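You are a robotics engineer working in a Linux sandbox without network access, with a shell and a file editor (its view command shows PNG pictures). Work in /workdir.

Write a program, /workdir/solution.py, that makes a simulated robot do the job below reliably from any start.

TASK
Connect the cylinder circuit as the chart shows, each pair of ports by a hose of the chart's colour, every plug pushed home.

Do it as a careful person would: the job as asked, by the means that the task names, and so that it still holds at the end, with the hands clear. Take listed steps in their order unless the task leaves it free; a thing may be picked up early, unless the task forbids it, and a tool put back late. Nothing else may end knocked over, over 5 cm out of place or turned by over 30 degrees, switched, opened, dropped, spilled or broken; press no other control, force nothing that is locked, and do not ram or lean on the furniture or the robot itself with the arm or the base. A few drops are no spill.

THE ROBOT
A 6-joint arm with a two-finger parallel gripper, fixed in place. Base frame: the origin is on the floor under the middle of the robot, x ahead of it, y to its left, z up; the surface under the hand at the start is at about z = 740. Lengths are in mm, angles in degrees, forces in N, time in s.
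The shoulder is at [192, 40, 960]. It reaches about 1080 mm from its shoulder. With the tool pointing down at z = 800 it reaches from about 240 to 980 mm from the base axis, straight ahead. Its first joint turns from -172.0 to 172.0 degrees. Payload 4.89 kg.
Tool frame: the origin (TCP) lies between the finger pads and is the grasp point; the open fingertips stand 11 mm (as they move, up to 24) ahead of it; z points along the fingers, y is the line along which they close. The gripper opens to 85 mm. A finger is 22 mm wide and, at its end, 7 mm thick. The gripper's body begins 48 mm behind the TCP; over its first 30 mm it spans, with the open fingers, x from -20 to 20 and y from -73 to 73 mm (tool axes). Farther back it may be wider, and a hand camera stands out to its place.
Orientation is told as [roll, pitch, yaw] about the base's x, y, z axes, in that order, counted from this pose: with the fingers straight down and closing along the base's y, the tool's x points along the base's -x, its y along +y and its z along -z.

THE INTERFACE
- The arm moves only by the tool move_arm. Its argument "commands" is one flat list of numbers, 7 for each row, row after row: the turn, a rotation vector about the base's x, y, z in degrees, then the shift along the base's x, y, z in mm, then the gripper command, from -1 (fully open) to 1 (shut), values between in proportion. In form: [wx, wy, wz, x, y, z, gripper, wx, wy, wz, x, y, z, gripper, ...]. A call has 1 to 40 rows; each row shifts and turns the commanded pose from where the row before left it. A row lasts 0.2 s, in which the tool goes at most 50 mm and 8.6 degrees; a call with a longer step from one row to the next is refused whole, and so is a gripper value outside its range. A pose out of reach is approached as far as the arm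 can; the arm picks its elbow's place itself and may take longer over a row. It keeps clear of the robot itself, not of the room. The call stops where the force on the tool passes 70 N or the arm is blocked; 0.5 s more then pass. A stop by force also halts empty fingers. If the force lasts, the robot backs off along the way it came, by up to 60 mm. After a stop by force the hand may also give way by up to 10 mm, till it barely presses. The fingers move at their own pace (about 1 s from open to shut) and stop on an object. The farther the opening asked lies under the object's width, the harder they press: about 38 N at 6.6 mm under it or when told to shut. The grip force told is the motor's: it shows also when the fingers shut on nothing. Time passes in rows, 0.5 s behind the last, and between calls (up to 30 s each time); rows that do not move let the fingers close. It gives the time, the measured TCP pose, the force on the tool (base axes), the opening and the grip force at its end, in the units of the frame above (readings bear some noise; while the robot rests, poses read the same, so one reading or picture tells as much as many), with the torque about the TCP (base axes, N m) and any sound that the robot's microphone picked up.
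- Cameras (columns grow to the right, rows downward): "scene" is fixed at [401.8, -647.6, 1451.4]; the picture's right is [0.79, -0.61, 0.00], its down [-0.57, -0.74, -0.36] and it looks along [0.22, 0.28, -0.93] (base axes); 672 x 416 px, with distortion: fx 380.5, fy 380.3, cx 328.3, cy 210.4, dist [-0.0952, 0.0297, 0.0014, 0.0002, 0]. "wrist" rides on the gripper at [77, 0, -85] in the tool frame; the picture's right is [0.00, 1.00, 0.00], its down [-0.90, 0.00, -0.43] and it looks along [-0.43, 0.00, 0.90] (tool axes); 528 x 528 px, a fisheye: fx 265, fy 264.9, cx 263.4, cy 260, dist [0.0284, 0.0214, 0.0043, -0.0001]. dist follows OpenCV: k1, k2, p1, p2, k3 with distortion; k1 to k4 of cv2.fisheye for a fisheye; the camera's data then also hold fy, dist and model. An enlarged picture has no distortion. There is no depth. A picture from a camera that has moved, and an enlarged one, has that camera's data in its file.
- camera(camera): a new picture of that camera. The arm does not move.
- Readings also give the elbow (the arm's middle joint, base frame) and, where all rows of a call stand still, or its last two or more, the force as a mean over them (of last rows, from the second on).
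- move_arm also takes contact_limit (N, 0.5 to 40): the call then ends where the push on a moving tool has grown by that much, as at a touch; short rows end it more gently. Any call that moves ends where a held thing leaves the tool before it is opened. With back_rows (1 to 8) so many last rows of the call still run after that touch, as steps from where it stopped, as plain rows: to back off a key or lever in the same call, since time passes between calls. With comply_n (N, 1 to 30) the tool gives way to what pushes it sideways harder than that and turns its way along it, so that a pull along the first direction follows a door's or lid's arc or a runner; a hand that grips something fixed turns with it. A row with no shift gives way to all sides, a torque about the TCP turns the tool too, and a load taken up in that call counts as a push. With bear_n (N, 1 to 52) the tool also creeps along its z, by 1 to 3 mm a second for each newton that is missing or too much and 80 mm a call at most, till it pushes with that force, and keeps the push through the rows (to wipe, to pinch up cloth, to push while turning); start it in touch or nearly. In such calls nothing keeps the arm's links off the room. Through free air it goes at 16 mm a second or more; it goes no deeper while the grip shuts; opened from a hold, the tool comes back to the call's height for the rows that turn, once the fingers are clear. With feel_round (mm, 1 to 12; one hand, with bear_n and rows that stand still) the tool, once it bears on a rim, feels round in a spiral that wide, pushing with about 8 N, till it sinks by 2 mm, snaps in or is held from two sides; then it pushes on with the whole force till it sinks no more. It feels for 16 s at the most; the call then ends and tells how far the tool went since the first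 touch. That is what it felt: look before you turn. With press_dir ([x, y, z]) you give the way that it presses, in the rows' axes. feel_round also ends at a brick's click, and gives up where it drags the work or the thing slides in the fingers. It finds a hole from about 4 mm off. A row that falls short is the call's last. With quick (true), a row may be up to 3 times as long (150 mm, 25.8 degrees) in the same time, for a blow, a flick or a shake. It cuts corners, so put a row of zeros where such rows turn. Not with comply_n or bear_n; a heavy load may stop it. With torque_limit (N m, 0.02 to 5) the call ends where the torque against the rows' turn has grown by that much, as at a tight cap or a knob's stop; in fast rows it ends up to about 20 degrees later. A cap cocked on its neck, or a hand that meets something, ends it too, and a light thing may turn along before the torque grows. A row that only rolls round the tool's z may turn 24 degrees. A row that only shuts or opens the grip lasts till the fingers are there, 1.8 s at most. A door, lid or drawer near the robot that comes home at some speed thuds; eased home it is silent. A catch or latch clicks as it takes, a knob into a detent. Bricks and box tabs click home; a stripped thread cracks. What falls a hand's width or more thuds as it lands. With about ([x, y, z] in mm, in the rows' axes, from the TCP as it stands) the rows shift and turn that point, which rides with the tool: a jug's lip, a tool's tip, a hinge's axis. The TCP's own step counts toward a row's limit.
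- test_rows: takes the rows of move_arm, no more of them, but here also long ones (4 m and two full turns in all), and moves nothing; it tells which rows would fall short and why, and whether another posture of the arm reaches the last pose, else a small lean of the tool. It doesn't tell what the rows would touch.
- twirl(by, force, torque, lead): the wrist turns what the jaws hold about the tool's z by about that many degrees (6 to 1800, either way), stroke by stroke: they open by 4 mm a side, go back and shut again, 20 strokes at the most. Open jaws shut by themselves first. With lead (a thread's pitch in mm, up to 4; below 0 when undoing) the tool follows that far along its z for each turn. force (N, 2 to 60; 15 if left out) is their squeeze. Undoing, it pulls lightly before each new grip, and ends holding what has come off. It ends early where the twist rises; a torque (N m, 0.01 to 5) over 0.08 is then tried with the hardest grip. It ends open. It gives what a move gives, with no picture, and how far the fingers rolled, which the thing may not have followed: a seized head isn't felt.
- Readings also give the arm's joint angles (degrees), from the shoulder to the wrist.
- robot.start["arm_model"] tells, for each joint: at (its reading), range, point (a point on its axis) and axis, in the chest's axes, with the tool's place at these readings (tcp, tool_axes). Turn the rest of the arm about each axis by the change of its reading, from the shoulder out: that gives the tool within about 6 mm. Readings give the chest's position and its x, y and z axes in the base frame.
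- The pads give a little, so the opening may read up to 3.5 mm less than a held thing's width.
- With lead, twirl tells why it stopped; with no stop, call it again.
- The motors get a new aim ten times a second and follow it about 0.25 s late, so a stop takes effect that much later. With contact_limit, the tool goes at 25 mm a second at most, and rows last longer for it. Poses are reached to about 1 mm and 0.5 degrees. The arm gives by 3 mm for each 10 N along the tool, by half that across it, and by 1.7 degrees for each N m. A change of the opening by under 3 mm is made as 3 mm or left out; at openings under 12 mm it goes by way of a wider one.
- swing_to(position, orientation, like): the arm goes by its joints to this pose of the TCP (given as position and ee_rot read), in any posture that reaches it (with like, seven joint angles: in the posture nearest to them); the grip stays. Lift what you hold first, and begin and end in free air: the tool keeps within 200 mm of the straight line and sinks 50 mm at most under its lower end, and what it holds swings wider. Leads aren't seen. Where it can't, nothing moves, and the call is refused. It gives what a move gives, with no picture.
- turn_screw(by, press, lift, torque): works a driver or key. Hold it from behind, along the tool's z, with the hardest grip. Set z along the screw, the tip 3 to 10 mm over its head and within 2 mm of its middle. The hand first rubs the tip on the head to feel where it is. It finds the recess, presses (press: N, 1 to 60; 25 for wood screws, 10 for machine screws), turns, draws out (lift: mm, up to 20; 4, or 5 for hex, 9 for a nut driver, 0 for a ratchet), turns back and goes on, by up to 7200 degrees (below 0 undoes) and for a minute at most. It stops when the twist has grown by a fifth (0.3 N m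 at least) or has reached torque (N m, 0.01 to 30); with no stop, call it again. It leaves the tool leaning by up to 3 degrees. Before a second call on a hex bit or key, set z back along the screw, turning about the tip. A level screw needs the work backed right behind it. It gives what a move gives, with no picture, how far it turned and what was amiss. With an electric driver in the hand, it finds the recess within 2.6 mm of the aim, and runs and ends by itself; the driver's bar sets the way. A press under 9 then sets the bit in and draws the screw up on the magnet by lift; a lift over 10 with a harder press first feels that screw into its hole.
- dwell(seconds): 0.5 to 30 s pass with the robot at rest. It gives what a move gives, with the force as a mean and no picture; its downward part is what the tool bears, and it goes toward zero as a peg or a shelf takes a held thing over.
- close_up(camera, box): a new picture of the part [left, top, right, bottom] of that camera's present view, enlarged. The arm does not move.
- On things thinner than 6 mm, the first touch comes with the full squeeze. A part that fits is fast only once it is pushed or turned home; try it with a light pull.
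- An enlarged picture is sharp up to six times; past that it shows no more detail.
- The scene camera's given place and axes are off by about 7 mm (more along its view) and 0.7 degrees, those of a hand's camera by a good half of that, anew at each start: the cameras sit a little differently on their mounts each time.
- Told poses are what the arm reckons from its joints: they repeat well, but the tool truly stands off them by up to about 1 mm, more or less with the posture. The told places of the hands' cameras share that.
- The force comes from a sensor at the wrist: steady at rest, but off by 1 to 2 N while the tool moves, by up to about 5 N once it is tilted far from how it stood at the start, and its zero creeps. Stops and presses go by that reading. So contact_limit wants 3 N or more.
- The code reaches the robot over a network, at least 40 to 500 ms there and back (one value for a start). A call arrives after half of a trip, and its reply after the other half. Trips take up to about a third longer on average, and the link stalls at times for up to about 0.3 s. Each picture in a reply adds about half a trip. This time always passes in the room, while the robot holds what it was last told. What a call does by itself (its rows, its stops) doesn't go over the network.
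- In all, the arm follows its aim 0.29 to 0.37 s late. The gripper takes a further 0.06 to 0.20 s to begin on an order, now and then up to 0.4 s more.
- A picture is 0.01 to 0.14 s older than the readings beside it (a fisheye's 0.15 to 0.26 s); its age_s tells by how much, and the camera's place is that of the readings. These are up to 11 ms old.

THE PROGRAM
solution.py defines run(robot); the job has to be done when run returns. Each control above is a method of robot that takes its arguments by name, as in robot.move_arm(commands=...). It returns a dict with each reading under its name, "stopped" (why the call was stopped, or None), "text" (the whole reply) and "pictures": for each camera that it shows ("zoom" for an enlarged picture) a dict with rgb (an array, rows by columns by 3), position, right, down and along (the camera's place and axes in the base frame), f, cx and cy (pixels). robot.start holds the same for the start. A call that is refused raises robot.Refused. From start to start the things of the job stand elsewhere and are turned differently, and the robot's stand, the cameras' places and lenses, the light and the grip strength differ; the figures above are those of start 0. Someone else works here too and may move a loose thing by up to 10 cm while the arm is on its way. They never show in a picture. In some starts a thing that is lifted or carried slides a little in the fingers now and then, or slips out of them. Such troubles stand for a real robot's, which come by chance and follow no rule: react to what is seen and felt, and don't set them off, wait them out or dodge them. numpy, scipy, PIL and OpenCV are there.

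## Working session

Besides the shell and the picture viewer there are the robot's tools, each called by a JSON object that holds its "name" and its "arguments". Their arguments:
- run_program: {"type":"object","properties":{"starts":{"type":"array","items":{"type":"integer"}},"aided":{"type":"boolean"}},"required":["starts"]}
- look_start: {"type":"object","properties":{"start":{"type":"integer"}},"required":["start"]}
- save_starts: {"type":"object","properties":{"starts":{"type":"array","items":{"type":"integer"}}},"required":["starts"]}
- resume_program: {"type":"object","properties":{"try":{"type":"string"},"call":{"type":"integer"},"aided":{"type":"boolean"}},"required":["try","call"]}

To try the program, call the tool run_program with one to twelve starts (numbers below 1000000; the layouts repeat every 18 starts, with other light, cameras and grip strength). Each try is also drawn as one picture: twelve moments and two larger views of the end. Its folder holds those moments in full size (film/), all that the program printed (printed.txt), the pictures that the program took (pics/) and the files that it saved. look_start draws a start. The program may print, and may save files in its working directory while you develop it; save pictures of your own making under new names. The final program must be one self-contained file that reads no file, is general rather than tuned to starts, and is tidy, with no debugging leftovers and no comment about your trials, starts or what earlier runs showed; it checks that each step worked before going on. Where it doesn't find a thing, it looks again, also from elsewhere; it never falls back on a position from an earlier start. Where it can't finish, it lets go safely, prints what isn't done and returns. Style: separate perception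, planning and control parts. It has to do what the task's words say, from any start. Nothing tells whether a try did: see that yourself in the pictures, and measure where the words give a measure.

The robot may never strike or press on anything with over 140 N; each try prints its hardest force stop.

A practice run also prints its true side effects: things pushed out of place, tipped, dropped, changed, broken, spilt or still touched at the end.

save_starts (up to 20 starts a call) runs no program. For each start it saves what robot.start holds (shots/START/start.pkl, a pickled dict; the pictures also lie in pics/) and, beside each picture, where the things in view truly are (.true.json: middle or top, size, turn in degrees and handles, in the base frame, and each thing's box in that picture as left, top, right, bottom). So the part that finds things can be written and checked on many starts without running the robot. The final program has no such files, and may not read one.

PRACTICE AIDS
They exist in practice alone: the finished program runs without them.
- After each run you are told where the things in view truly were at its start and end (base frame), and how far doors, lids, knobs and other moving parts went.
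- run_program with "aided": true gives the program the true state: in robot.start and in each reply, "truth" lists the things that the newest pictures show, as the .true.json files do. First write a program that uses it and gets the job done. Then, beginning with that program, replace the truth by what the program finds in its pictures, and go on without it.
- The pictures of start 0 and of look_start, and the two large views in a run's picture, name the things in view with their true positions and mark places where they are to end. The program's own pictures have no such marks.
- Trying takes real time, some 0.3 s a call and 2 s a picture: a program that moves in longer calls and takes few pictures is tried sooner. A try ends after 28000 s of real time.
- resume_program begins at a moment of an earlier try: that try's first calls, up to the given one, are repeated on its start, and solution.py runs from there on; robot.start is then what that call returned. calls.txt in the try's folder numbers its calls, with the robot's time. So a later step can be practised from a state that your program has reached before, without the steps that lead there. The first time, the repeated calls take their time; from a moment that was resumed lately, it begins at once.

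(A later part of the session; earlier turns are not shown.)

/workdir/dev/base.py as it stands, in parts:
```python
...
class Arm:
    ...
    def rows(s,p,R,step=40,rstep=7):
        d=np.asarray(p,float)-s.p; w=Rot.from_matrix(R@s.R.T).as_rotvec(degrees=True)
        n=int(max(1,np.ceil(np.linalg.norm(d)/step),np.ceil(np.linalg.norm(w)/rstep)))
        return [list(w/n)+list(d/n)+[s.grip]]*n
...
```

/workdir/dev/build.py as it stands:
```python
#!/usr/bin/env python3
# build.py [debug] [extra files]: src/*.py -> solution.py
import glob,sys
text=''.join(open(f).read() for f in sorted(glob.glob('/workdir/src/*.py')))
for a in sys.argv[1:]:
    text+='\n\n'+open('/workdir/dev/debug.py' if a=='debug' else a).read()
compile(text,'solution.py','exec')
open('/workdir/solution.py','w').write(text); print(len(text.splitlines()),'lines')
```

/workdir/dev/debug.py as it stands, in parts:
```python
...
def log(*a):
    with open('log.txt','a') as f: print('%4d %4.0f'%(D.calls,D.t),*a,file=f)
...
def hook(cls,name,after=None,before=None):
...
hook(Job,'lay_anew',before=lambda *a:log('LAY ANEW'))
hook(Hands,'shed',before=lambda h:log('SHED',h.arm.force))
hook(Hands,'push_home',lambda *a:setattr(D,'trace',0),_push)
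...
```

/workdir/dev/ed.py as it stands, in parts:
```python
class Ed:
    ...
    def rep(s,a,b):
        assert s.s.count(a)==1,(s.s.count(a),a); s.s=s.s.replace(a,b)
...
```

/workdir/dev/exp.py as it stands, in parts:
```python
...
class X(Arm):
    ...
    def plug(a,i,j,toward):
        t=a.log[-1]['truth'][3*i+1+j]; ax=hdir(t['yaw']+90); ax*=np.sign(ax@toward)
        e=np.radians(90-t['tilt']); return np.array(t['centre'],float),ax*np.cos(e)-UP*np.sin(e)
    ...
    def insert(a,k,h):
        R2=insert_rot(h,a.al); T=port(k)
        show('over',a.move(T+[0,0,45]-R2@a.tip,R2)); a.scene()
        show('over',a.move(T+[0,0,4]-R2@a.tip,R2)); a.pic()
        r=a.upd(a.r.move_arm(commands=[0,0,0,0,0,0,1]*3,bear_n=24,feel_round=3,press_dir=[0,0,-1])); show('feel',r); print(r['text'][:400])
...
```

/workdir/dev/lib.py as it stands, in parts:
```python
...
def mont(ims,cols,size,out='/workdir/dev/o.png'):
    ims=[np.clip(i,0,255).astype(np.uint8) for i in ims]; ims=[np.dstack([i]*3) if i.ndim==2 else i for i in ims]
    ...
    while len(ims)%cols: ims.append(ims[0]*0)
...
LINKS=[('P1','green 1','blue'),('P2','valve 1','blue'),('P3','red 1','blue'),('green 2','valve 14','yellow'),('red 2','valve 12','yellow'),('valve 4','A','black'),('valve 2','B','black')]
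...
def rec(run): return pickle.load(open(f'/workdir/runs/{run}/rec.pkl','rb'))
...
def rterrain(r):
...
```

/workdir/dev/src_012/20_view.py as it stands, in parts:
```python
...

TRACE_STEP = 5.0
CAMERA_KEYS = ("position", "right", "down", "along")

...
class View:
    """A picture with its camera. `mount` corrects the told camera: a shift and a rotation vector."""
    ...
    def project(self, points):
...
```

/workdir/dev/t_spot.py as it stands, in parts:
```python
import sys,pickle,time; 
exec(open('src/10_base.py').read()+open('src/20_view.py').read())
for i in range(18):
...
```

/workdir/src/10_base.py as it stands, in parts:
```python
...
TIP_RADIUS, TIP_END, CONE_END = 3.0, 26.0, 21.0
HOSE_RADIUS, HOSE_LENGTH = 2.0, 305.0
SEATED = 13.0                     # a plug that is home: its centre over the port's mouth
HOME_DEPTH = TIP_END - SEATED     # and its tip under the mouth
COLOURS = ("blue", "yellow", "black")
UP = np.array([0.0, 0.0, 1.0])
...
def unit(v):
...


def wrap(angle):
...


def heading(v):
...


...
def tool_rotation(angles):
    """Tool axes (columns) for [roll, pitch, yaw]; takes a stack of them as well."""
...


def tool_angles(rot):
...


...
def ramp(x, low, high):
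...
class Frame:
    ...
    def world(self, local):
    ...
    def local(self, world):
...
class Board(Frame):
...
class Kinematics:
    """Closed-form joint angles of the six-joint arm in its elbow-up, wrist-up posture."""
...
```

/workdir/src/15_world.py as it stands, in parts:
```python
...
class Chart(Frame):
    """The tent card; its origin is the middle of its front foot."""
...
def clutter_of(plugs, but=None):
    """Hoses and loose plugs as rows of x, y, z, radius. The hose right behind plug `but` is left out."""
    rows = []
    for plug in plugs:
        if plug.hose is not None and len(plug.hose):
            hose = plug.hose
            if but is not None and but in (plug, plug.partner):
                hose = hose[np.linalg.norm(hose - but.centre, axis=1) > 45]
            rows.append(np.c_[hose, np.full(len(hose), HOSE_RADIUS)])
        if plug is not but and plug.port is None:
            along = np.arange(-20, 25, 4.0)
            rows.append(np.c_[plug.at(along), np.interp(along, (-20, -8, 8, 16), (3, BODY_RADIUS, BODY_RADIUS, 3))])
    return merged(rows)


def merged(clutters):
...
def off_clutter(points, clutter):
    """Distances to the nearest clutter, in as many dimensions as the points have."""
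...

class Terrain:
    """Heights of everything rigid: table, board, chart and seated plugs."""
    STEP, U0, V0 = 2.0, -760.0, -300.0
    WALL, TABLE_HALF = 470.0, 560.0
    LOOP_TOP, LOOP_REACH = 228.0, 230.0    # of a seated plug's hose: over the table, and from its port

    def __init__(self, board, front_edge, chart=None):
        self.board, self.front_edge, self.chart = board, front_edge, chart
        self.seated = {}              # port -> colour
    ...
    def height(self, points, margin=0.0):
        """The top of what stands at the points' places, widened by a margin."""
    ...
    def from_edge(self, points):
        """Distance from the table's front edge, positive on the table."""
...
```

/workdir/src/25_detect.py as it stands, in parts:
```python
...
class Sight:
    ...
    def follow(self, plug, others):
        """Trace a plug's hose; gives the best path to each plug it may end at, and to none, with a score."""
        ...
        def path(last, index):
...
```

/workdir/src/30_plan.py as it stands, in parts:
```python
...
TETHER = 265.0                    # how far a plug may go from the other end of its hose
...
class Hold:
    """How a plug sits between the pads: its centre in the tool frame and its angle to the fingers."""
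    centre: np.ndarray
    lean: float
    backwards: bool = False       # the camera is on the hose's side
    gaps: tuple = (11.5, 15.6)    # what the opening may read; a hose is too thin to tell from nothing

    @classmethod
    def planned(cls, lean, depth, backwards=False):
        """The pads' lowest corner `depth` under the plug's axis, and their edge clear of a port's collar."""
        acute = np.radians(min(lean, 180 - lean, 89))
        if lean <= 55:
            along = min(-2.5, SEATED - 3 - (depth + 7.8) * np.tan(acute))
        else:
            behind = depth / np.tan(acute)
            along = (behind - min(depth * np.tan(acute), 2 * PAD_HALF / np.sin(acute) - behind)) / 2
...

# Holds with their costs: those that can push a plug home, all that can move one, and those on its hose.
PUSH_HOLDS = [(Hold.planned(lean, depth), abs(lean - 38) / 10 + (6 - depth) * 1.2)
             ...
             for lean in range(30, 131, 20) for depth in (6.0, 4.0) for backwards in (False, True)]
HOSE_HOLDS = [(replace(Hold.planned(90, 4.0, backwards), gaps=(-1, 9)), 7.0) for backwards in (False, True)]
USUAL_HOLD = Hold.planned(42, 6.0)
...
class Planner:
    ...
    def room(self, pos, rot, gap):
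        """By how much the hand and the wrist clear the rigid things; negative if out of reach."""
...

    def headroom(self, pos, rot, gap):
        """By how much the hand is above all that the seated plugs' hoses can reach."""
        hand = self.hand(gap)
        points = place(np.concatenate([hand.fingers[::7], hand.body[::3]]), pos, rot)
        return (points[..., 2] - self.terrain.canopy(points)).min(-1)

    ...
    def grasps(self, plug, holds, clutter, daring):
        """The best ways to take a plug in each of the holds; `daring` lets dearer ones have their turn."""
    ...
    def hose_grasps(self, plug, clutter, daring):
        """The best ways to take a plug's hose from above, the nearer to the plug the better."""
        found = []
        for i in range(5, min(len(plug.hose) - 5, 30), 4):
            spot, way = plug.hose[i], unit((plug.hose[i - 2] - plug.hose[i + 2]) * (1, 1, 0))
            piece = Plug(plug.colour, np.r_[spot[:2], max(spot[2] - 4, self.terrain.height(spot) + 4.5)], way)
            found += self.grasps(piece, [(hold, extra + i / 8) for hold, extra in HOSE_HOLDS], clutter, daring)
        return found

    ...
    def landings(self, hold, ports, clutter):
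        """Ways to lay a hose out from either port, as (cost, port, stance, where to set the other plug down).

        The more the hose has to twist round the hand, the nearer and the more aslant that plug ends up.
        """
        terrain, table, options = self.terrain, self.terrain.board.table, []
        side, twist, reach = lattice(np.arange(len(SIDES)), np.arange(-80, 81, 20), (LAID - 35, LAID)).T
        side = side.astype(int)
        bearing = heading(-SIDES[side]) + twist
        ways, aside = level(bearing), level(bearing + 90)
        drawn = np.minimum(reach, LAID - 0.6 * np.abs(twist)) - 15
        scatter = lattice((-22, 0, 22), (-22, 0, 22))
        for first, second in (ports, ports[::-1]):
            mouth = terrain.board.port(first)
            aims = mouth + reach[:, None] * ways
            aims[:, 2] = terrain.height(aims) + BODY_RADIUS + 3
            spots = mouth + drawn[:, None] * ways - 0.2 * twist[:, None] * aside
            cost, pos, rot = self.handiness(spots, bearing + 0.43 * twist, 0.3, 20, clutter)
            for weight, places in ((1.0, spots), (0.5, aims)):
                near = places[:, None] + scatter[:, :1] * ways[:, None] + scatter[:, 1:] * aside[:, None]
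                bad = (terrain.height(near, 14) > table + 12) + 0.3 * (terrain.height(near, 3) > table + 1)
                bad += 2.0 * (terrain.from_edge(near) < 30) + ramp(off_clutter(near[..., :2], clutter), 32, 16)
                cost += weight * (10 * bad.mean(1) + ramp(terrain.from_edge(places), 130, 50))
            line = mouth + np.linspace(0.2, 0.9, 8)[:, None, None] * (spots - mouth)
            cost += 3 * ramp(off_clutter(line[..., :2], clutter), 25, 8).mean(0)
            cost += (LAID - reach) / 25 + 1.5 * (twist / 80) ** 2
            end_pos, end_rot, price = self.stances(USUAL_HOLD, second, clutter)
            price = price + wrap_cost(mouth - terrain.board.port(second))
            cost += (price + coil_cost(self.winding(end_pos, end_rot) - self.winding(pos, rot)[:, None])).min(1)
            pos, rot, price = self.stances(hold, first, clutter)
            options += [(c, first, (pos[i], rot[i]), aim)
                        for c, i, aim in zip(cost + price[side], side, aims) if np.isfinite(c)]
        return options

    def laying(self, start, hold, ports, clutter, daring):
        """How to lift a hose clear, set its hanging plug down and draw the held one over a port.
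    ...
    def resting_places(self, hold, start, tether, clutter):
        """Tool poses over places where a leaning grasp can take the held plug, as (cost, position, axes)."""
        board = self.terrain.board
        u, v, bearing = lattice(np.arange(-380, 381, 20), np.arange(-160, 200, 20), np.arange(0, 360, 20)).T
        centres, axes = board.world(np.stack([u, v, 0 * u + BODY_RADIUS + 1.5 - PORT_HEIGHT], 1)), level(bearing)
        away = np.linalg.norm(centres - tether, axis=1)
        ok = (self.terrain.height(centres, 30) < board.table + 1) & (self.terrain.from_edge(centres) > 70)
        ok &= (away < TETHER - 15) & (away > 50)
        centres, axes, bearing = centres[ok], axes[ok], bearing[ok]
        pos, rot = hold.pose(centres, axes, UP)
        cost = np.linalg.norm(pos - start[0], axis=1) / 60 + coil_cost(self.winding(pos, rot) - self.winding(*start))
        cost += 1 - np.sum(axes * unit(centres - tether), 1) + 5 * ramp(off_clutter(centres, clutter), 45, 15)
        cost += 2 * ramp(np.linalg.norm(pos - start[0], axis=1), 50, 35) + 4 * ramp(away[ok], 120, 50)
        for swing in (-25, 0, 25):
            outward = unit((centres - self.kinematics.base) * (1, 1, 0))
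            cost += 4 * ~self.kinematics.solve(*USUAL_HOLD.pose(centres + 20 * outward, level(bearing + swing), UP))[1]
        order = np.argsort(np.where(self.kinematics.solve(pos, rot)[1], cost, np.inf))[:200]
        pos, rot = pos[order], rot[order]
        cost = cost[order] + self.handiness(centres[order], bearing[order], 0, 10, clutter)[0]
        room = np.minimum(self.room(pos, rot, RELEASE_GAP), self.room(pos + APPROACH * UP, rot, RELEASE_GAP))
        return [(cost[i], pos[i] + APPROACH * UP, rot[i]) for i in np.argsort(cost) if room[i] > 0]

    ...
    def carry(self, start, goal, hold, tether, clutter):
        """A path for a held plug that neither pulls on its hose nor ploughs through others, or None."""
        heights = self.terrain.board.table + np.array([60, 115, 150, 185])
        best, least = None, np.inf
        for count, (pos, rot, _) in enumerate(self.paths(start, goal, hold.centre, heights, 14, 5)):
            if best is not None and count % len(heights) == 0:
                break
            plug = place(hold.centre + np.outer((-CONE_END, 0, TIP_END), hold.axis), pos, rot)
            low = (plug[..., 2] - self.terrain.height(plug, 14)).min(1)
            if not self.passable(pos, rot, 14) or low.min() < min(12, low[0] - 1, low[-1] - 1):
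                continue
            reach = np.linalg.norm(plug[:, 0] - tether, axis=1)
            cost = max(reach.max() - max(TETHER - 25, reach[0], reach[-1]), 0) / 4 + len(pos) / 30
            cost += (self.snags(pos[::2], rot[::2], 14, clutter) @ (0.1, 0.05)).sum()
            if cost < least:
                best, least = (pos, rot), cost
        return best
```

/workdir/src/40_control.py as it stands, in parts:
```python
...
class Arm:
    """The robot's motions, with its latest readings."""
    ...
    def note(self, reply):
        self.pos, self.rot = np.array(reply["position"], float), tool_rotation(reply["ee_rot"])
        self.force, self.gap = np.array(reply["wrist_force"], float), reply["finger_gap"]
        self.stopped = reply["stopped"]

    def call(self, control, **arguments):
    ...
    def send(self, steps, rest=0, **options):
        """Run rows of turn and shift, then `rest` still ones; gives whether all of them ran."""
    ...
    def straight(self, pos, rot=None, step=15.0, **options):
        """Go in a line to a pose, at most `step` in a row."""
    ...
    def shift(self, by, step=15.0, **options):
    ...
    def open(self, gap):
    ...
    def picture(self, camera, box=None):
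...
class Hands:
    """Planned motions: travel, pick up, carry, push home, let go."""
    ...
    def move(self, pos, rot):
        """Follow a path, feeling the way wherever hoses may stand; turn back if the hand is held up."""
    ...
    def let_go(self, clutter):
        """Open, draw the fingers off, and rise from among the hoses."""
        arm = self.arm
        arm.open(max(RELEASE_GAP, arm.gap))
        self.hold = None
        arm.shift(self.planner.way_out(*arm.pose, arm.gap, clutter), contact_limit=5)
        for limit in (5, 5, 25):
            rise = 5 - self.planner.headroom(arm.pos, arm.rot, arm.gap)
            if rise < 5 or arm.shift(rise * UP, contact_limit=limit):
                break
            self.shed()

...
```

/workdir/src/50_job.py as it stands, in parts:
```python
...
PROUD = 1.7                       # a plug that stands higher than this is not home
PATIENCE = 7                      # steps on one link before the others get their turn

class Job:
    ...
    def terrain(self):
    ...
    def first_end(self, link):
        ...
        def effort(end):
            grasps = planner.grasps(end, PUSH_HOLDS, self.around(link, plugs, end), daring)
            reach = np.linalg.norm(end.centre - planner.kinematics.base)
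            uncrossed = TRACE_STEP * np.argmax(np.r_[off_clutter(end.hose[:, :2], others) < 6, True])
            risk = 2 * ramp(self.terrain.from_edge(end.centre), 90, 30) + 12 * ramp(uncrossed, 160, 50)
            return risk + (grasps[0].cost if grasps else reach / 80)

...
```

View /workdir/dev/o.png

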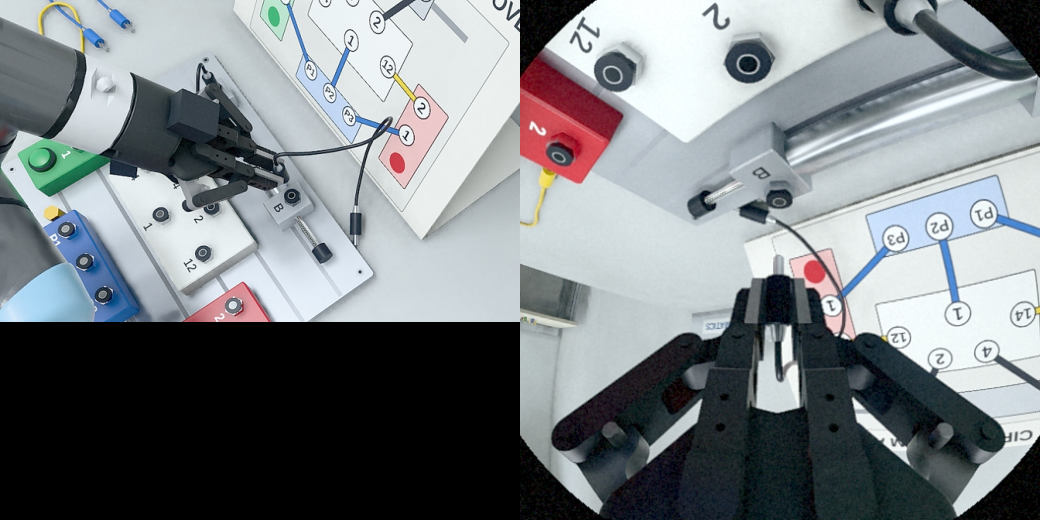

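```bash
cd /workdir && cat > dev/t_opt.py <<'EOF'
exec(open('/workdir/dev/lib.py').read())
import re
for run in sys.argv[2:]:
    Rr=rec(run); L=open(f'/workdir/runs/{run}/log.txt').read().split('\n')
    s=int(run.split('start')[1]); st=pickle.load(open(f'/workdir/shots/{s%18}/start.pkl','rb'))
    for l in L:
        m=re.search(r'^ *(\d+).*LAY (.*) spot \[(.*)\] phi (-?\d+) side (-?\d+)',l)
        if not m: continue
        link=[k for k in LINKS if m[2] in k[:2]][0]
        if sys.argv[1] not in link[:2]: continue
        call=int(m[1]); r=[r for r in Rr if r['tag']=='view' and r['call']<=call][-1]; T=rterrain(r)
        ly=[r for r in Rr if r['tag']=='lying' and r['call']<=call]; ly=ly[-1]['lying'] if ly else {}
        clutter=merged([v for k,v in ly.items() if set(k[:2])!=set(link[:2])])
        P=Planner(Kinematics(st),T); P.pairs={a:b for k in LINKS for a,b in (k[:2],k[1::-1])}
        best={}
        for c,port,(pos,rot),aim in P.landings(USUAL_HOLD,link[:2],clutter):
            phi=wrap(heading(aim-T.board.port(port))-T.board.yaw); side=wrap(heading(rot@USUAL_HOLD.side)-T.board.yaw); tw=int(round(abs(wrap(side+180-phi))))
            if c<best.get((port,tw),(1e9,))[0]: best[port,tw]=(c,phi,side,np.linalg.norm((aim-T.board.port(port))[:2]))
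        print(run,m[2],m[4],m[5],'|',' '.join('%s/%d:%.1f(p%d s%d r%d)'%(*k,*v) for k,v in sorted(best.items(),key=lambda x:x[1][0])[:6]))
        break
EOF
ls shots | tr '\n' ' '; OMP_NUM_THREADS=1 python3 dev/t_opt.py B 013_start33 013_start28 013_start25 012_start14 012_start17 012_start2 012_start3
```

```text
0 1 10 11 12 13 14 15 16 17 2 3 4 5 6 7 8 9 013_start33 B -4 -124 | B/60:2.5(p-4 s-124 r224) B/0:2.7(p-14 s165 r225) B/80:2.8(p-4 s-104 r224) B/20:3.2(p-4 s155 r224) B/40:4.1(p-14 s-154 r225) valve 2/60:8.1(p25 s-94 r224)
013_start28 B 4 -95 | B/60:2.5(p4 s-115 r224) B/80:2.7(p4 s-95 r224) B/0:3.1(p-15 s164 r225) B/20:3.2(p-5 s154 r224) B/40:4.1(p14 s154 r224) valve 2/80:9.0(p4 s-95 r225)
013_start25 B -5 -105 | B/80:3.7(p-5 s-105 r225) B/60:4.6(p4 s-115 r225) B/20:5.0(p-5 s-165 r225) B/40:5.3(p-15 s124 r224) B/0:5.5(p14 s-165 r225) valve 2/80:9.1(p4 s-95 r225)
012_start14 B -4 -124 | B/60:2.5(p-4 s-124 r224) B/80:2.8(p-4 s-104 r224) B/0:3.1(p-4 s175 r224) B/20:3.4(p5 s165 r224) valve 2/60:8.2(p25 s-94 r225) B/40:10.3(p-14 s-154 r225)
012_start17 B -14 165 | B/0:2.7(p-14 s165 r224) B/80:3.0(p-14 s-114 r224) B/20:3.0(p-14 s145 r224) B/40:3.6(p-4 s135 r224) valve 2/60:8.1(p25 s-94 r225) B/60:8.5(p-4 s-124 r224)
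012_start2 B -4 -104 | B/80:2.9(p-4 s-104 r224) B/60:5.8(p-4 s-124 r224) B/40:6.8(p5 s145 r225) valve 2/60:8.3(p25 s-94 r224) B/20:10.7(p-14 s145 r190) valve 2/80:11.3(p5 s-94 r225)
012_start3 valve 2 55 -84 | valve 2/40:1.7(p55 s-84 r225) B/60:2.5(p25 s-94 r225) B/40:2.6(p35 s-104 r225) B/80:2.7(p25 s-74 r225) valve 2/20:3.4(p75 s-84 r189) valve 2/60:5.4(p55 s-64 r225)
```

```bash
cd /workdir && cat > dev/x_relay.py <<'EOF'
import pickle
RUN,CALL,LINK='013_start33',136,('valve 2','B','black')
def peek(arm,tag,at,half=100):
    v=View(arm.robot.start['pictures']['scene']) if 'scene' in arm.robot.start['pictures'] else View(arm.picture('scene'))
    x,y=np.clip(v.project(at),(half,half),(672-half,416-half))
    p=arm.picture('scene',[int(x-half),int(y-half),int(x+half),int(y+half)]); cv2.imwrite('x_%s.png'%tag,np.asarray(p['rgb'],np.uint8)[:,:,::-1])
def run(robot):
    Rr=pickle.load(open(f'/workdir/runs/{RUN}/rec.pkl','rb')); r=[r for r in Rr if r['tag']=='view' and r['call']<=CALL][-1]
    o,y,e,c,s=r['terrain']; T=Terrain(Board(o,y),e,Chart(*c)); T.seated=dict(s)
    st=pickle.load(open('/workdir/shots/%d/start.pkl'%(int(RUN.split('start')[1])%18),'rb'))
    class R:
        start=dict(robot.start,**robot.dwell(seconds=0.5)); Refused=robot.Refused
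        def __getattr__(s,n): return getattr(robot,n)
    arm=Arm(R()); arm.grip=1.0
    P=Planner(Kinematics(st),T); LINKS=[('P1','green 1'),('P2','valve 1'),('P3','red 1'),('green 2','valve 14'),('red 2','valve 12'),('valve 4','A'),('valve 2','B')]
    P.pairs={a:b for k in LINKS for a,b in (k,k[::-1])}
    ly=[x for x in Rr if x['tag']=='lying' and x['call']<=CALL]; clutter=merged([v for k,v in ly[-1]['lying'].items() if k!=LINK])
    hold=Hold(**r['hold']); port,spot,(pos,rot)=P.laying(arm.pose,hold,LINK[:2],clutter,0); n=len(pos)
    print(port,T.board.local(spot).round(),n); print(np.c_[T.board.local(pos),tool_angles(rot)][::4].round().astype(int).tolist())
    a=0
    for k,c in enumerate([16,32,n-23,n-20,n-16,n-12,n-8,n-4,n]):
        arm.follow(pos[a:c],rot[a:c],rest=1); a=c; peek(arm,k,(spot+arm.pos)/2)
EOF
python3 dev/build.py dev/x_relay.py
```

```text
2089 lines
```

{"name": "resume_program", "arguments": {"try": "013_start33", "call": 136}}

```text
start 33: the program ran to its end; ended at 365 s after 28 calls; force stops 0; side effects: hose black a is still touched; picture: runs/017_start33/film.png
truly, at the start (base frame, mm): blue hose middle [779.0, 17.0, 743.0]; blue hose plug middle [697.0, -40.0, 747.0], turned -38.0 degrees; blue hose plug middle [730.0, -69.0, 747.0], turned 137.0 degrees; yellow hose middle [843.0, -103.0, 744.0]; yellow hose plug middle [747.0, -127.0, 747.0], turned -63.0 degrees; yellow hose plug middle [767.0, -166.0, 747.0], turned -63.0 degrees; blue hose middle [924.0, -78.0, 743.0]; blue hose plug middle [851.0, -146.0, 747.0], turned 147.0 degrees; blue hose plug middle [888.0, -171.0, 747.0], turned 145.0 degrees; black hose middle [964.0, -157.0, 743.0]; black hose plug middle [898.0, -231.0, 747.0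], turned -27.0 degrees; black hose plug middle [936.0, -253.0, 747.0], turned 150.0 degrees; blue hose middle [312.0, -507.0, 743.0]; blue hose plug middle [357.0, -418.0, 747.0], turned 137.0 degrees; blue hose plug middle [391.0, -447.0, 747.0], turned 140.0 degrees; yellow hose middle [367.0, -553.0, 743.0]
truly, at the end (base frame, mm): yellow hose middle [843.0, -103.0, 744.0]; blue hose middle [924.0, -78.0, 743.0]; blue hose plug middle [852.0, -146.0, 747.0], turned -33.0 degrees; blue hose plug middle [887.0, -171.0, 747.0], turned 146.0 degrees; black hose middle [727.0, -326.0, 806.0]; black hose plug middle [664.0, -344.0, 799.0], turned 169.0 degrees; black hose plug middle [779.0, -343.0, 799.0], turned 115.0 degrees; blue hose middle [312.0, -507.0, 743.0]; blue hose plug middle [357.0, -418.0, 747.0], turned 137.0 degrees; blue hose plug middle [391.0, -447.0, 747.0], turned 140.0 degrees; yellow hose middle [367.0, -553.0, 743.0]; yellow hose plug middle [418.0, -467.0, 747.0], turned -43.0 degrees; yellow hose plug middle [450.0, -498.0, 747.0], turned 136.0 degrees; black hose middle [639.0, -557.0, 837.0]; black hose plug middle [654.0, -467.0, 848.0], turned -81.0 degrees; black hose plug middle [544.0, -600.0, 750.0], turned -100.0 degrees
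B [292. 111. -38.] 73
[[269, 92, 28, 0, 50, -166], [269, 92, 99, 0, 50, -166], [269, 92, 170, 0, 50, -166], [269, 92, 241, 0, 50, -166], [269, 92, 313, 0, 50, -166], [271, 92, 332, 0, 40, -156], [272, 92, 334, 0, 26, -143], [273, 89, 335, 0, 12, -130], [273, 84, 334, 0, -2, -117], [275, 76, 332, 0, -16, -103], [280, 68, 329, 0, -30, -90], [285, 61, 310, 0, -40, -80], [285, 61, 249, 0, -40, -80], [248, 69, 231, 0, -40, -80], [199, 79, 219, 0, -40, -80], [154, 89, 196, 0, -40, -80], [114, 98, 164, 0, -40, -80], [81, 107, 124, 0, -40, -80], [57, 115, 77, 0, -40, -80]]
```

```bash
cd /workdir && python3 -c "
exec(open('dev/lib.py').read())
ims=[cv2.imread(f'runs/017_start33/x_{k}.png')[:,:,::-1] for k in range(1,9)]
mont(ims,4,360)"
```

```text
(no output)
```

View /workdir/dev/o.png

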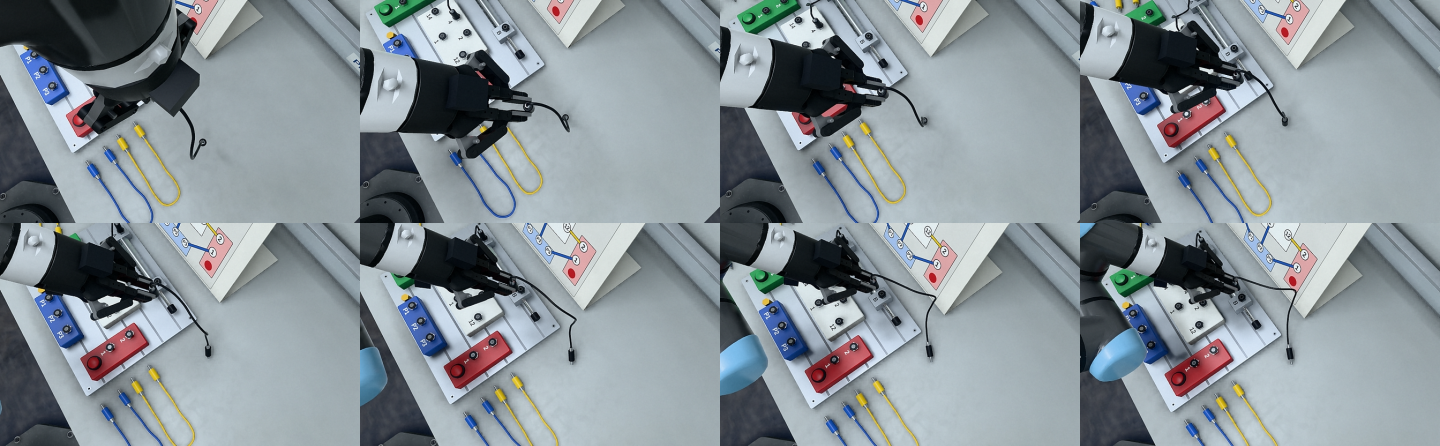

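```bash
cd /workdir && python3 - <<'EOF'
s=open('dev/x_relay.py').read()
s=s[:s.index("    hold=Hold(**r['hold'])")]+'''    hold=Hold(**r['hold']); H=Hands(arm,P); H.hold=hold; start=arm.pose
    land=P.landings
    def where(spot,port):
        v=View(arm.picture('scene')); x,y=np.clip(v.project(T.board.world((200,120,-40))),(70,70),(602,346))
        t=robot.close_up(camera='scene',box=[int(x-70),int(y-70),int(x+70),int(y+70)])['truth']
        c=[np.array(x['centre']) for x in t if x['name'].startswith('black') and 'plug' in x['name'] and x['centre'][2]<790]
        if not c: return 'none'
        w=unit((spot-T.board.port(port))*(1,1,0)); d=c[0]-spot
        return '%d,%d'%(d@w,d@np.cross(UP,w))
    for twist in TWISTS:
        def only(*a):
            return [o for o in land(*a) if abs(abs(wrap(heading(o[2][1]@hold.side)+180-heading(o[3]-T.board.port(o[1]))))-twist)<3]
        P.landings=only
        port,spot,(pos,rot)=P.laying(start,hold,LINK[:2],clutter,0); n=len(pos); k=n-24
        top=np.flatnonzero(pos[:,2]>pos[:,2].max()-12)[-1]+1
        out=[]
        for mode in MODES:
            if mode=='cont': H.move(pos,rot)
            if mode=='top': H.move(pos[:top],rot[:top]); arm.send([],rest=10); H.move(pos[top:],rot[top:])
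            if mode=='touch': H.move(pos[:k+1],rot[:k+1]); arm.send([],rest=4); H.move(pos[k+1:],rot[k+1:])
            if mode=='slow': H.move(pos[:k-1],rot[:k-1]); arm.follow(pos[k-1:],rot[k-1:],contact_limit=12)
            if mode.startswith('deep'):
                d=float(mode[4:]); s=np.linspace(0,1,24); p2=pos[k:]-np.outer(d*(1-s),UP)
                p=np.vstack([pos[:k+1],p2]); H.move(p,np.concatenate([rot[:k+1],rot[k:]]))
            out.append(mode+' '+where(spot,port))
            arm.follow(np.vstack([pos[::-1],start[0]]),np.concatenate([rot[::-1],start[1][None]]),rest=3)
        print(twist,port,T.board.local(spot)[:2].round(),' | '.join(out))
TWISTS=(60,0,80,20,40); MODES=('cont','top','touch','slow','deep20','cont')
'''
open('dev/x_relay2.py','w').write(s)
EOF
python3 dev/build.py dev/x_relay2.py
```

```text
2112 lines
```

{"name": "resume_program", "arguments": {"try": "013_start33", "call": 136, "aided": true}}

```text
start 33: the program crashed; ended at 1329 s after 195 calls; force stops 0; side effects: none; picture: runs/018_start33/film.png
truly, at the start (base frame, mm): blue hose middle [779.0, 17.0, 743.0]; blue hose plug middle [697.0, -40.0, 747.0], turned -38.0 degrees; blue hose plug middle [730.0, -69.0, 747.0], turned 137.0 degrees; yellow hose middle [843.0, -103.0, 744.0]; yellow hose plug middle [747.0, -127.0, 747.0], turned -63.0 degrees; yellow hose plug middle [767.0, -166.0, 747.0], turned -63.0 degrees; blue hose middle [924.0, -78.0, 743.0]; blue hose plug middle [851.0, -146.0, 747.0], turned 147.0 degrees; blue hose plug middle [888.0, -171.0, 747.0], turned 145.0 degrees; black hose middle [964.0, -157.0, 743.0]; black hose plug middle [898.0, -231.0, 747.0], turned -27.0 degrees; black hose plug middle [936.0, -253.0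, 747.0], turned 150.0 degrees; blue hose middle [312.0, -507.0, 743.0]; blue hose plug middle [357.0, -418.0, 747.0], turned 137.0 degrees; blue hose plug middle [391.0, -447.0, 747.0], turned 140.0 degrees; yellow hose middle [367.0, -553.0, 743.0]
truly, at the end (base frame, mm): yellow hose middle [843.0, -103.0, 744.0]; blue hose middle [924.0, -78.0, 743.0]; blue hose plug middle [852.0, -146.0, 747.0], turned -33.0 degrees; blue hose plug middle [887.0, -171.0, 747.0], turned 146.0 degrees; black hose middle [727.0, -326.0, 806.0]; black hose plug middle [664.0, -344.0, 799.0], turned 169.0 degrees; black hose plug middle [779.0, -343.0, 799.0], turned 115.0 degrees; blue hose middle [312.0, -507.0, 743.0]; blue hose plug middle [357.0, -418.0, 747.0], turned 137.0 degrees; blue hose plug middle [391.0, -447.0, 747.0], turned 140.0 degrees; yellow hose middle [367.0, -553.0, 743.0]; yellow hose plug middle [418.0, -467.0, 747.0], turned -43.0 degrees; yellow hose plug middle [450.0, -498.0, 747.0], turned 136.0 degrees; black hose middle [418.0, -598.0, 748.0]; black hose plug middle [459.0, -589.0, 751.0], turned -179.0 degrees; black hose plug middle [516.0, -612.0, 749.0], turned 89.0 degrees
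60 B [292. 111.] cont none | top none | touch none | slow none | deep20 none | cont none
0 B [286.  72.] cont none | top none | touch none | slow none | deep20 none | cont none
80 B [292. 111.] cont none | top none | touch none | slow none | deep20 none | cont none
20 B [292. 111.] cont none | top none | touch none | slow none | deep20 none | cont none
Traceback (most recent call last):
  File "solution.py", line 2103, in run
    if mode=='top': H.move(pos[:top],rot[:top]); arm.send([],rest=10); H.move(pos[top:],rot[top:])
                                                                       ~~~~~~^^^^^^^^^^^^^^^^^^^^^
  File "solution.py", line 1466, in move
    self.check_held()
    ~~~~~~~~~~~~~~~^^
  File "solution.py", line 1509, in check_held
    raise Setback("the plug slipped out")
<run_path>.Setback: the plug slipped out
```

```bash
cd /workdir && python3 -c "
exec(open('dev/lib.py').read())
fs=sorted(glob.glob('runs/018_start33/pics/*zoom.png')); print(len(fs))
ims=[cv2.imread(f)[:,:,::-1] for f in fs[-25:-1]]
mont(ims,6,230)"
```

```text
26
```

View /workdir/dev/o.png

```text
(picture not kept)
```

```bash
cd /workdir && cp -r src dev/src_013 && cat dev/ed.py && cat > /tmp/e1.py <<'EOF'
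import sys; sys.path.insert(0,'/workdir/dev')
from ed import Ed
with Ed('src/15_world.py') as e:
    e.rep('''        if plug.hose is not None and len(plug.hose):
            hose = plug.hose
            if but is not None and but in (plug, plug.partner):
                hose = hose[np.linalg.norm(hose - but.centre, axis=1) > 45]
            rows.append(np.c_[hose, np.full(len(hose), HOSE_RADIUS)])
''','''        if plug.hose is not None and (but is None or plug.partner is not but):
            hose = plug.hose[5:] if plug is but else plug.hose
            rows.append(np.c_[hose, np.full(len(hose), HOSE_RADIUS)])
''')
    e.rep('''class Terrain:''','''def uncrossed(plug, clutter):
    """How far from a plug its hose runs before it meets other clutter or itself."""
    hose = plug.hose[:, :2]
    apart = np.linalg.norm(hose[:, None] - hose, axis=2)
    crossed = np.triu(apart < 6, 12).any(1) | (off_clutter(hose, clutter) < 6)
    return TRACE_STEP * np.argmax(np.r_[crossed, True])


class Terrain:''')
with Ed('src/10_base.py') as e:
    e.rep('''HOSE_RADIUS, HOSE_LENGTH = 2.0, 305.0
''','''HOSE_RADIUS, HOSE_LENGTH = 2.0, 305.0
TRACE_STEP = 5.0                  # between the points that stand for a hose
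''')
with Ed('src/20_view.py') as e:
    e.rep('''TRACE_STEP = 5.0
''','')
with Ed('src/30_plan.py') as e:
    e.rep('''    gaps: tuple = (11.5, 15.6)    # what the opening may read; a hose is too thin to tell from nothing
''','''    gaps: tuple = (11.5, 15.6)    # what the opening may read; a hose is too thin to tell from nothing
    reach: float = TETHER         # how far it may go from the other end of the hose
''')
    e.rep('''            found += self.grasps(piece, [(hold, extra + i / 8) for hold, extra in HOSE_HOLDS], clutter, daring)
''','''            strangers = clutter[off_clutter(clutter[:, :3], plug.hose[max(i - 8, 0):i + 9]) > 4]
            extra = 7 + i / 8 + 10 * ramp(off_clutter(spot, strangers), 24, 14)
            holds = [(replace(hold, reach=TETHER - CONE_END - TRACE_STEP * i), extra) for hold in HOSE_HOLDS]
            found += self.grasps(piece, holds, clutter, daring)
''')
    e.rep('''"""The best ways to take a plug's hose from above, the nearer to the plug the better."""''',
          '''"""The best ways to take a plug's hose, and nothing else, from above; the nearer to the plug the better."""''')
    e.rep('''HOSE_HOLDS = [(replace(Hold.planned(90, 4.0, backwards), gaps=(-1, 9)), 7.0) for backwards in (False, True)]''',
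          '''HOSE_HOLDS = [replace(Hold.planned(90, 4.0, backwards), gaps=(-1, 9)) for backwards in (False, True)]''')
    e.rep('''# Holds with their costs: those that can push a plug home, all that can move one, and those on its hose.''',
          '''# Holds that can push a plug home and all that can move one, with their costs; and holds on its hose.''')
    e.rep('''ok &= (away < TETHER - 15) & (away > 50)''','''ok &= (away < hold.reach - 15) & (away > 50)''')
    e.rep('''        for swing in (-25, 0, 25):
            outward = unit((centres - self.kinematics.base) * (1, 1, 0))
''','''        cost += 2 * (self.terrain.height(centres, 55) > board.table + 1)
        outward = unit((centres - self.kinematics.base) * (1, 1, 0))
        for swing in (-25, 0, 25):
''')
    e.rep('''np.array([60, 115, 150, 185])''','''np.array([150, 185] if hold.by_hose else [60, 115, 150, 185])''')
    e.rep('''max(TETHER - 25, reach[0], reach[-1])''','''max(hold.reach - 25, reach[0], reach[-1])''')
    e.rep('''LAID - 0.6 * np.abs(twist)) - 15''','''LAID - 0.8 * np.abs(twist)) - 12''')
    e.rep('''1.5 * (twist / 80) ** 2''','''3 * (np.abs(twist) / 80) ** 2.5''')
    e.rep('''    def headroom(self, pos, rot, gap):''','''    def leeway(self, pos, rot, gap, shift):
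        """As much of a shift as the hand has room for."""
        shifts = np.linspace(0, shift, 15)
        free = self.room(pos + shifts[1:], np.tile(rot, (len(shifts) - 1, 1, 1)), gap) > 0
        return shifts[np.cumprod(free).sum()]

    def headroom(self, pos, rot, gap):''')
with Ed('src/40_control.py') as e:
    e.rep('''        self.force, self.gap = np.array(reply["wrist_force"], float), reply["finger_gap"]
        self.stopped = reply["stopped"]
''','''        self.force, self.torque = np.array(reply["wrist_force"], float), np.array(reply["wrist_torque"], float)
        self.gap, self.stopped = reply["finger_gap"], reply["stopped"]
''')
    s=open('src/40_control.py').read()
    e.rep(s[s.index("        for limit in (5, 5, 25):"):],'''        for limit, remedy in ((5, self.sidestep), (5, self.sidestep), (5, self.dip), (5, self.sidestep), (25, None)):
            rise = 5 - self.planner.headroom(arm.pos, arm.rot, arm.gap)
            if rise < 5 or arm.shift(rise * UP, contact_limit=limit) or remedy is None:
                break
            remedy()

    def sidestep(self):
        """Slacken a hose that hangs on the hand, and draw away the side on which it was felt to pull."""
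        arm, planner = self.arm, self.planner
        arm.send([], rest=2)
        force, torque = arm.force, arm.torque
        arm.shift(planner.leeway(*arm.pose, arm.gap, -25 * UP), rest=2, contact_limit=8)
        lever, across = np.cross(force - arm.force, torque - arm.torque), arm.rot[:, 1]
        arm.shift(planner.leeway(*arm.pose, arm.gap, -np.copysign(70, lever @ across) * across), contact_limit=5)

    def dip(self):
        """Slacken a hose that hangs on the hand, and point the fingers down so that it slides off."""
        arm = self.arm
        upright = tool_rotation([0, 0, tool_angles(arm.rot)[2]])
        pos = arm.pos - 12 * UP
        if self.planner.room(np.array([pos, pos]), np.array([arm.rot, upright]), arm.gap).min() > 0:
            arm.shift(-12 * UP, contact_limit=8)
            arm.straight(pos, upright, contact_limit=10)
''')
with Ed('src/50_job.py') as e:
    e.rep('PATIENCE = 7 ','PATIENCE = 13')
    e.rep('''            uncrossed = TRACE_STEP * np.argmax(np.r_[off_clutter(end.hose[:, :2], others) < 6, True])
            risk = 2 * ramp(self.terrain.from_edge(end.centre), 90, 30) + 12 * ramp(uncrossed, 160, 50)
''','''            risk = 2 * ramp(self.terrain.from_edge(end.centre), 90, 30) + 12 * ramp(uncrossed(end, others), 160, 50)
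''')
with Ed('dev/debug.py') as e:
    e.rep("hook(Hands,'shed',before=lambda h:log('SHED',h.arm.force))","hook(Hands,'dip',before=lambda h:log('SHED dip',h.arm.force))\nhook(Hands,'sidestep',before=lambda h:log('SHED side',h.arm.force))")
EOF
python3 /tmp/e1.py && diff -r src dev/src_013 | grep -c '^[<>]'; cat dev/t_sur.py dev/t_moved.py; dev/lg 013_start24 413 560 200 | grep -vE "held|STOP" | head -50
```

```text
class Ed:
    def __init__(s,p): s.p='/workdir/'+p; s.s=open(s.p).read()
    def rep(s,a,b):
        assert s.s.count(a)==1,(s.s.count(a),a); s.s=s.s.replace(a,b)
    def between(s,a,b,new):
        i=s.s.index(a); j=s.s.index(b,i) if b else len(s.s); s.s=s.s[:i]+new+s.s[j:]
    def __enter__(s): return s
    def __exit__(s,t,*a):
        if t is None: open(s.p,'w').write(s.s)
73
# t_sur.py RUN... : redo recorded surveys, print those whose outcome differs
exec(open('/workdir/dev/lib.py').read())
def desc(T,ps): return sorted('%s%s%s'%(c[:3],port or tuple(int(round(x/10)) for x in T.board.local(p)[:2]),'+' if par else '?') for c,p,port,par in ps)
for run in sys.argv[1:]:
    R=rec(run); n=0
    for i,r in enumerate(R):
        if r['tag']!='survey': continue
        vs=[]
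        for x in R[i-1::-1]:
            if x['tag']!='view' or x['radius'] is None or x['radius']<160 or (vs and not np.allclose(x['view']['target'],vs[0]['view']['target'])): break
            vs.append(x)
        if len(vs)<2: continue
        T=rterrain(vs[0]); t=time.time()
        new=Sight([rview(x) for x in vs[::-1]],T).survey(); n+=1
        a=[(p[0],p[1],p[4],p[6] is not None) for p in r['plugs']]; b=[(p.colour,p.centre,p.port,p.partner is not None) for p in new]
        same=lambda x,y: x[0]==y[0] and np.linalg.norm(x[1]-y[1])<8 and x[3]==y[3]
        da=[x for x in a if not any(same(x,y) for y in b)]; db=[y for y in b if not any(same(x,y) for x in a)]
        if da or db: print(run[4:],r['call'],'OLD',*desc(T,da),'NEW',*desc(T,db),flush=True)
    print(run,n,'surveys')
# t_moved.py RUN...: free plugs of the first surveys against the same in later ones
exec(open('/workdir/dev/lib.py').read())
for run in sys.argv[1:]:
    R=rec(run); T=None; known=[]; out=[]
    for r in R:
        if r['tag']=='view' and r['terrain'][3] is not None: T=rterrain(r)
        if r['tag']!='survey': continue
        for i,p in enumerate(r['plugs']):
            if p[4] or p[6] is None or p[6]<i or r['plugs'][p[6]][4]: continue
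            a,b=T.board.local(p[1])[:2],T.board.local(r['plugs'][p[6]][1])[:2]
            d=lambda k: min(max(np.linalg.norm(a-k[1]),np.linalg.norm(b-k[2])),max(np.linalg.norm(a-k[2]),np.linalg.norm(b-k[1])))
            c=[k for k in known if k[0]==p[0] and d(k)<130]
            if not c: known.append([p[0],a,b,r['call']]); continue
            k=min(c,key=d)
            if d(k)>8: out.append('%s %d-%d %s%s->%s%s'%(p[0][:3],k[3],r['call'],k[1].astype(int),k[2].astype(int),a.astype(int),b.astype(int)))
            k[1:]=a,b,r['call']
    print(run,'chart',T.board.local(T.chart.origin)[:2].round(),'%.0f'%wrap(T.chart.yaw-T.board.yaw),*out,sep=' | ')
413 review: unseen [] LOST []
413 loops 4-A n61 top57| 2-B n58 top54|P2- 1 n64 top59| 2-14 n61 top69
413 ===== ('red 2', 'valve 12', 'yellow')
419 survey [300 16 -40] yel[232 -5 -39] h-97 e5 s0.79 L0.94|yel[254 -3 -40] h-69 e5 s0.75 L0.94
426 BY HOSE take lean 90 back 1 gap 27 cost 8 rpy [0 0 130]
434 PUT DOWN at [380 -0 -39]
442 survey [314 7 -30] yel[422 -25 -39] h-30 e-8 s0.71 L0.93|yel[407 -39 -38] h-54 e1 s0.71 L0.93
448 BY HOSE take lean 90 back 0 gap 27 cost 8 rpy [-0 0 -12]
456 PUT DOWN at [280 -19 -39]
465 survey [342 -16 -27] yel[262 -65 -39] h-110 e-6 s0.77 L0.95|yel[244 -52 -38] h-137 e-2 s0.77 L0.95
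472 BY HOSE take lean 90 back 0 gap 27 cost 8 rpy [-0 0 -90]
481 PUT DOWN at [219 59 -39]
490 survey [244 6 -28] yel[173 73 -26] h160 e2 s0.79 L0.95|yel[170 50 -27] h-164 e9 s0.78 L0.95|yel[202 59 -21] h167 e-51 s0.42
498 BY HOSE take lean 90 back 1 gap 27 cost 9 rpy [0 0 63]
505 PUT DOWN at [280 159 -40 ]
514 survey [236 113 -23] yel[163 114 -25] h-167 e20 s0.73 L0.93|yel[195 129 -29] h-125 e29 s0.68 L0.93
522 fit 3 yel[163 114 -26] h-167 e15 s0.81 L0.93 
522 take lean 50 back 0 gap 27 cost 3 rpy [11 55 -115]
527 LAY valve 12 spot [271 111 -38] phi 25 side -74 rows 74 top 382
533 push valve 12 h -75 from [-7 -28] 
548 survey [190 73 -20 ] 
548 SETBACK the other end of the yellow hose is not found
548 STEEP OUT [9 -0 43]
555 survey [190 73 -20 ] yel[36 21 1 ] h54 e-7 s0.63
555 SETBACK the other end of the yellow hose is not found
556 ===== ('P1', 'green 1', 'blue')
```

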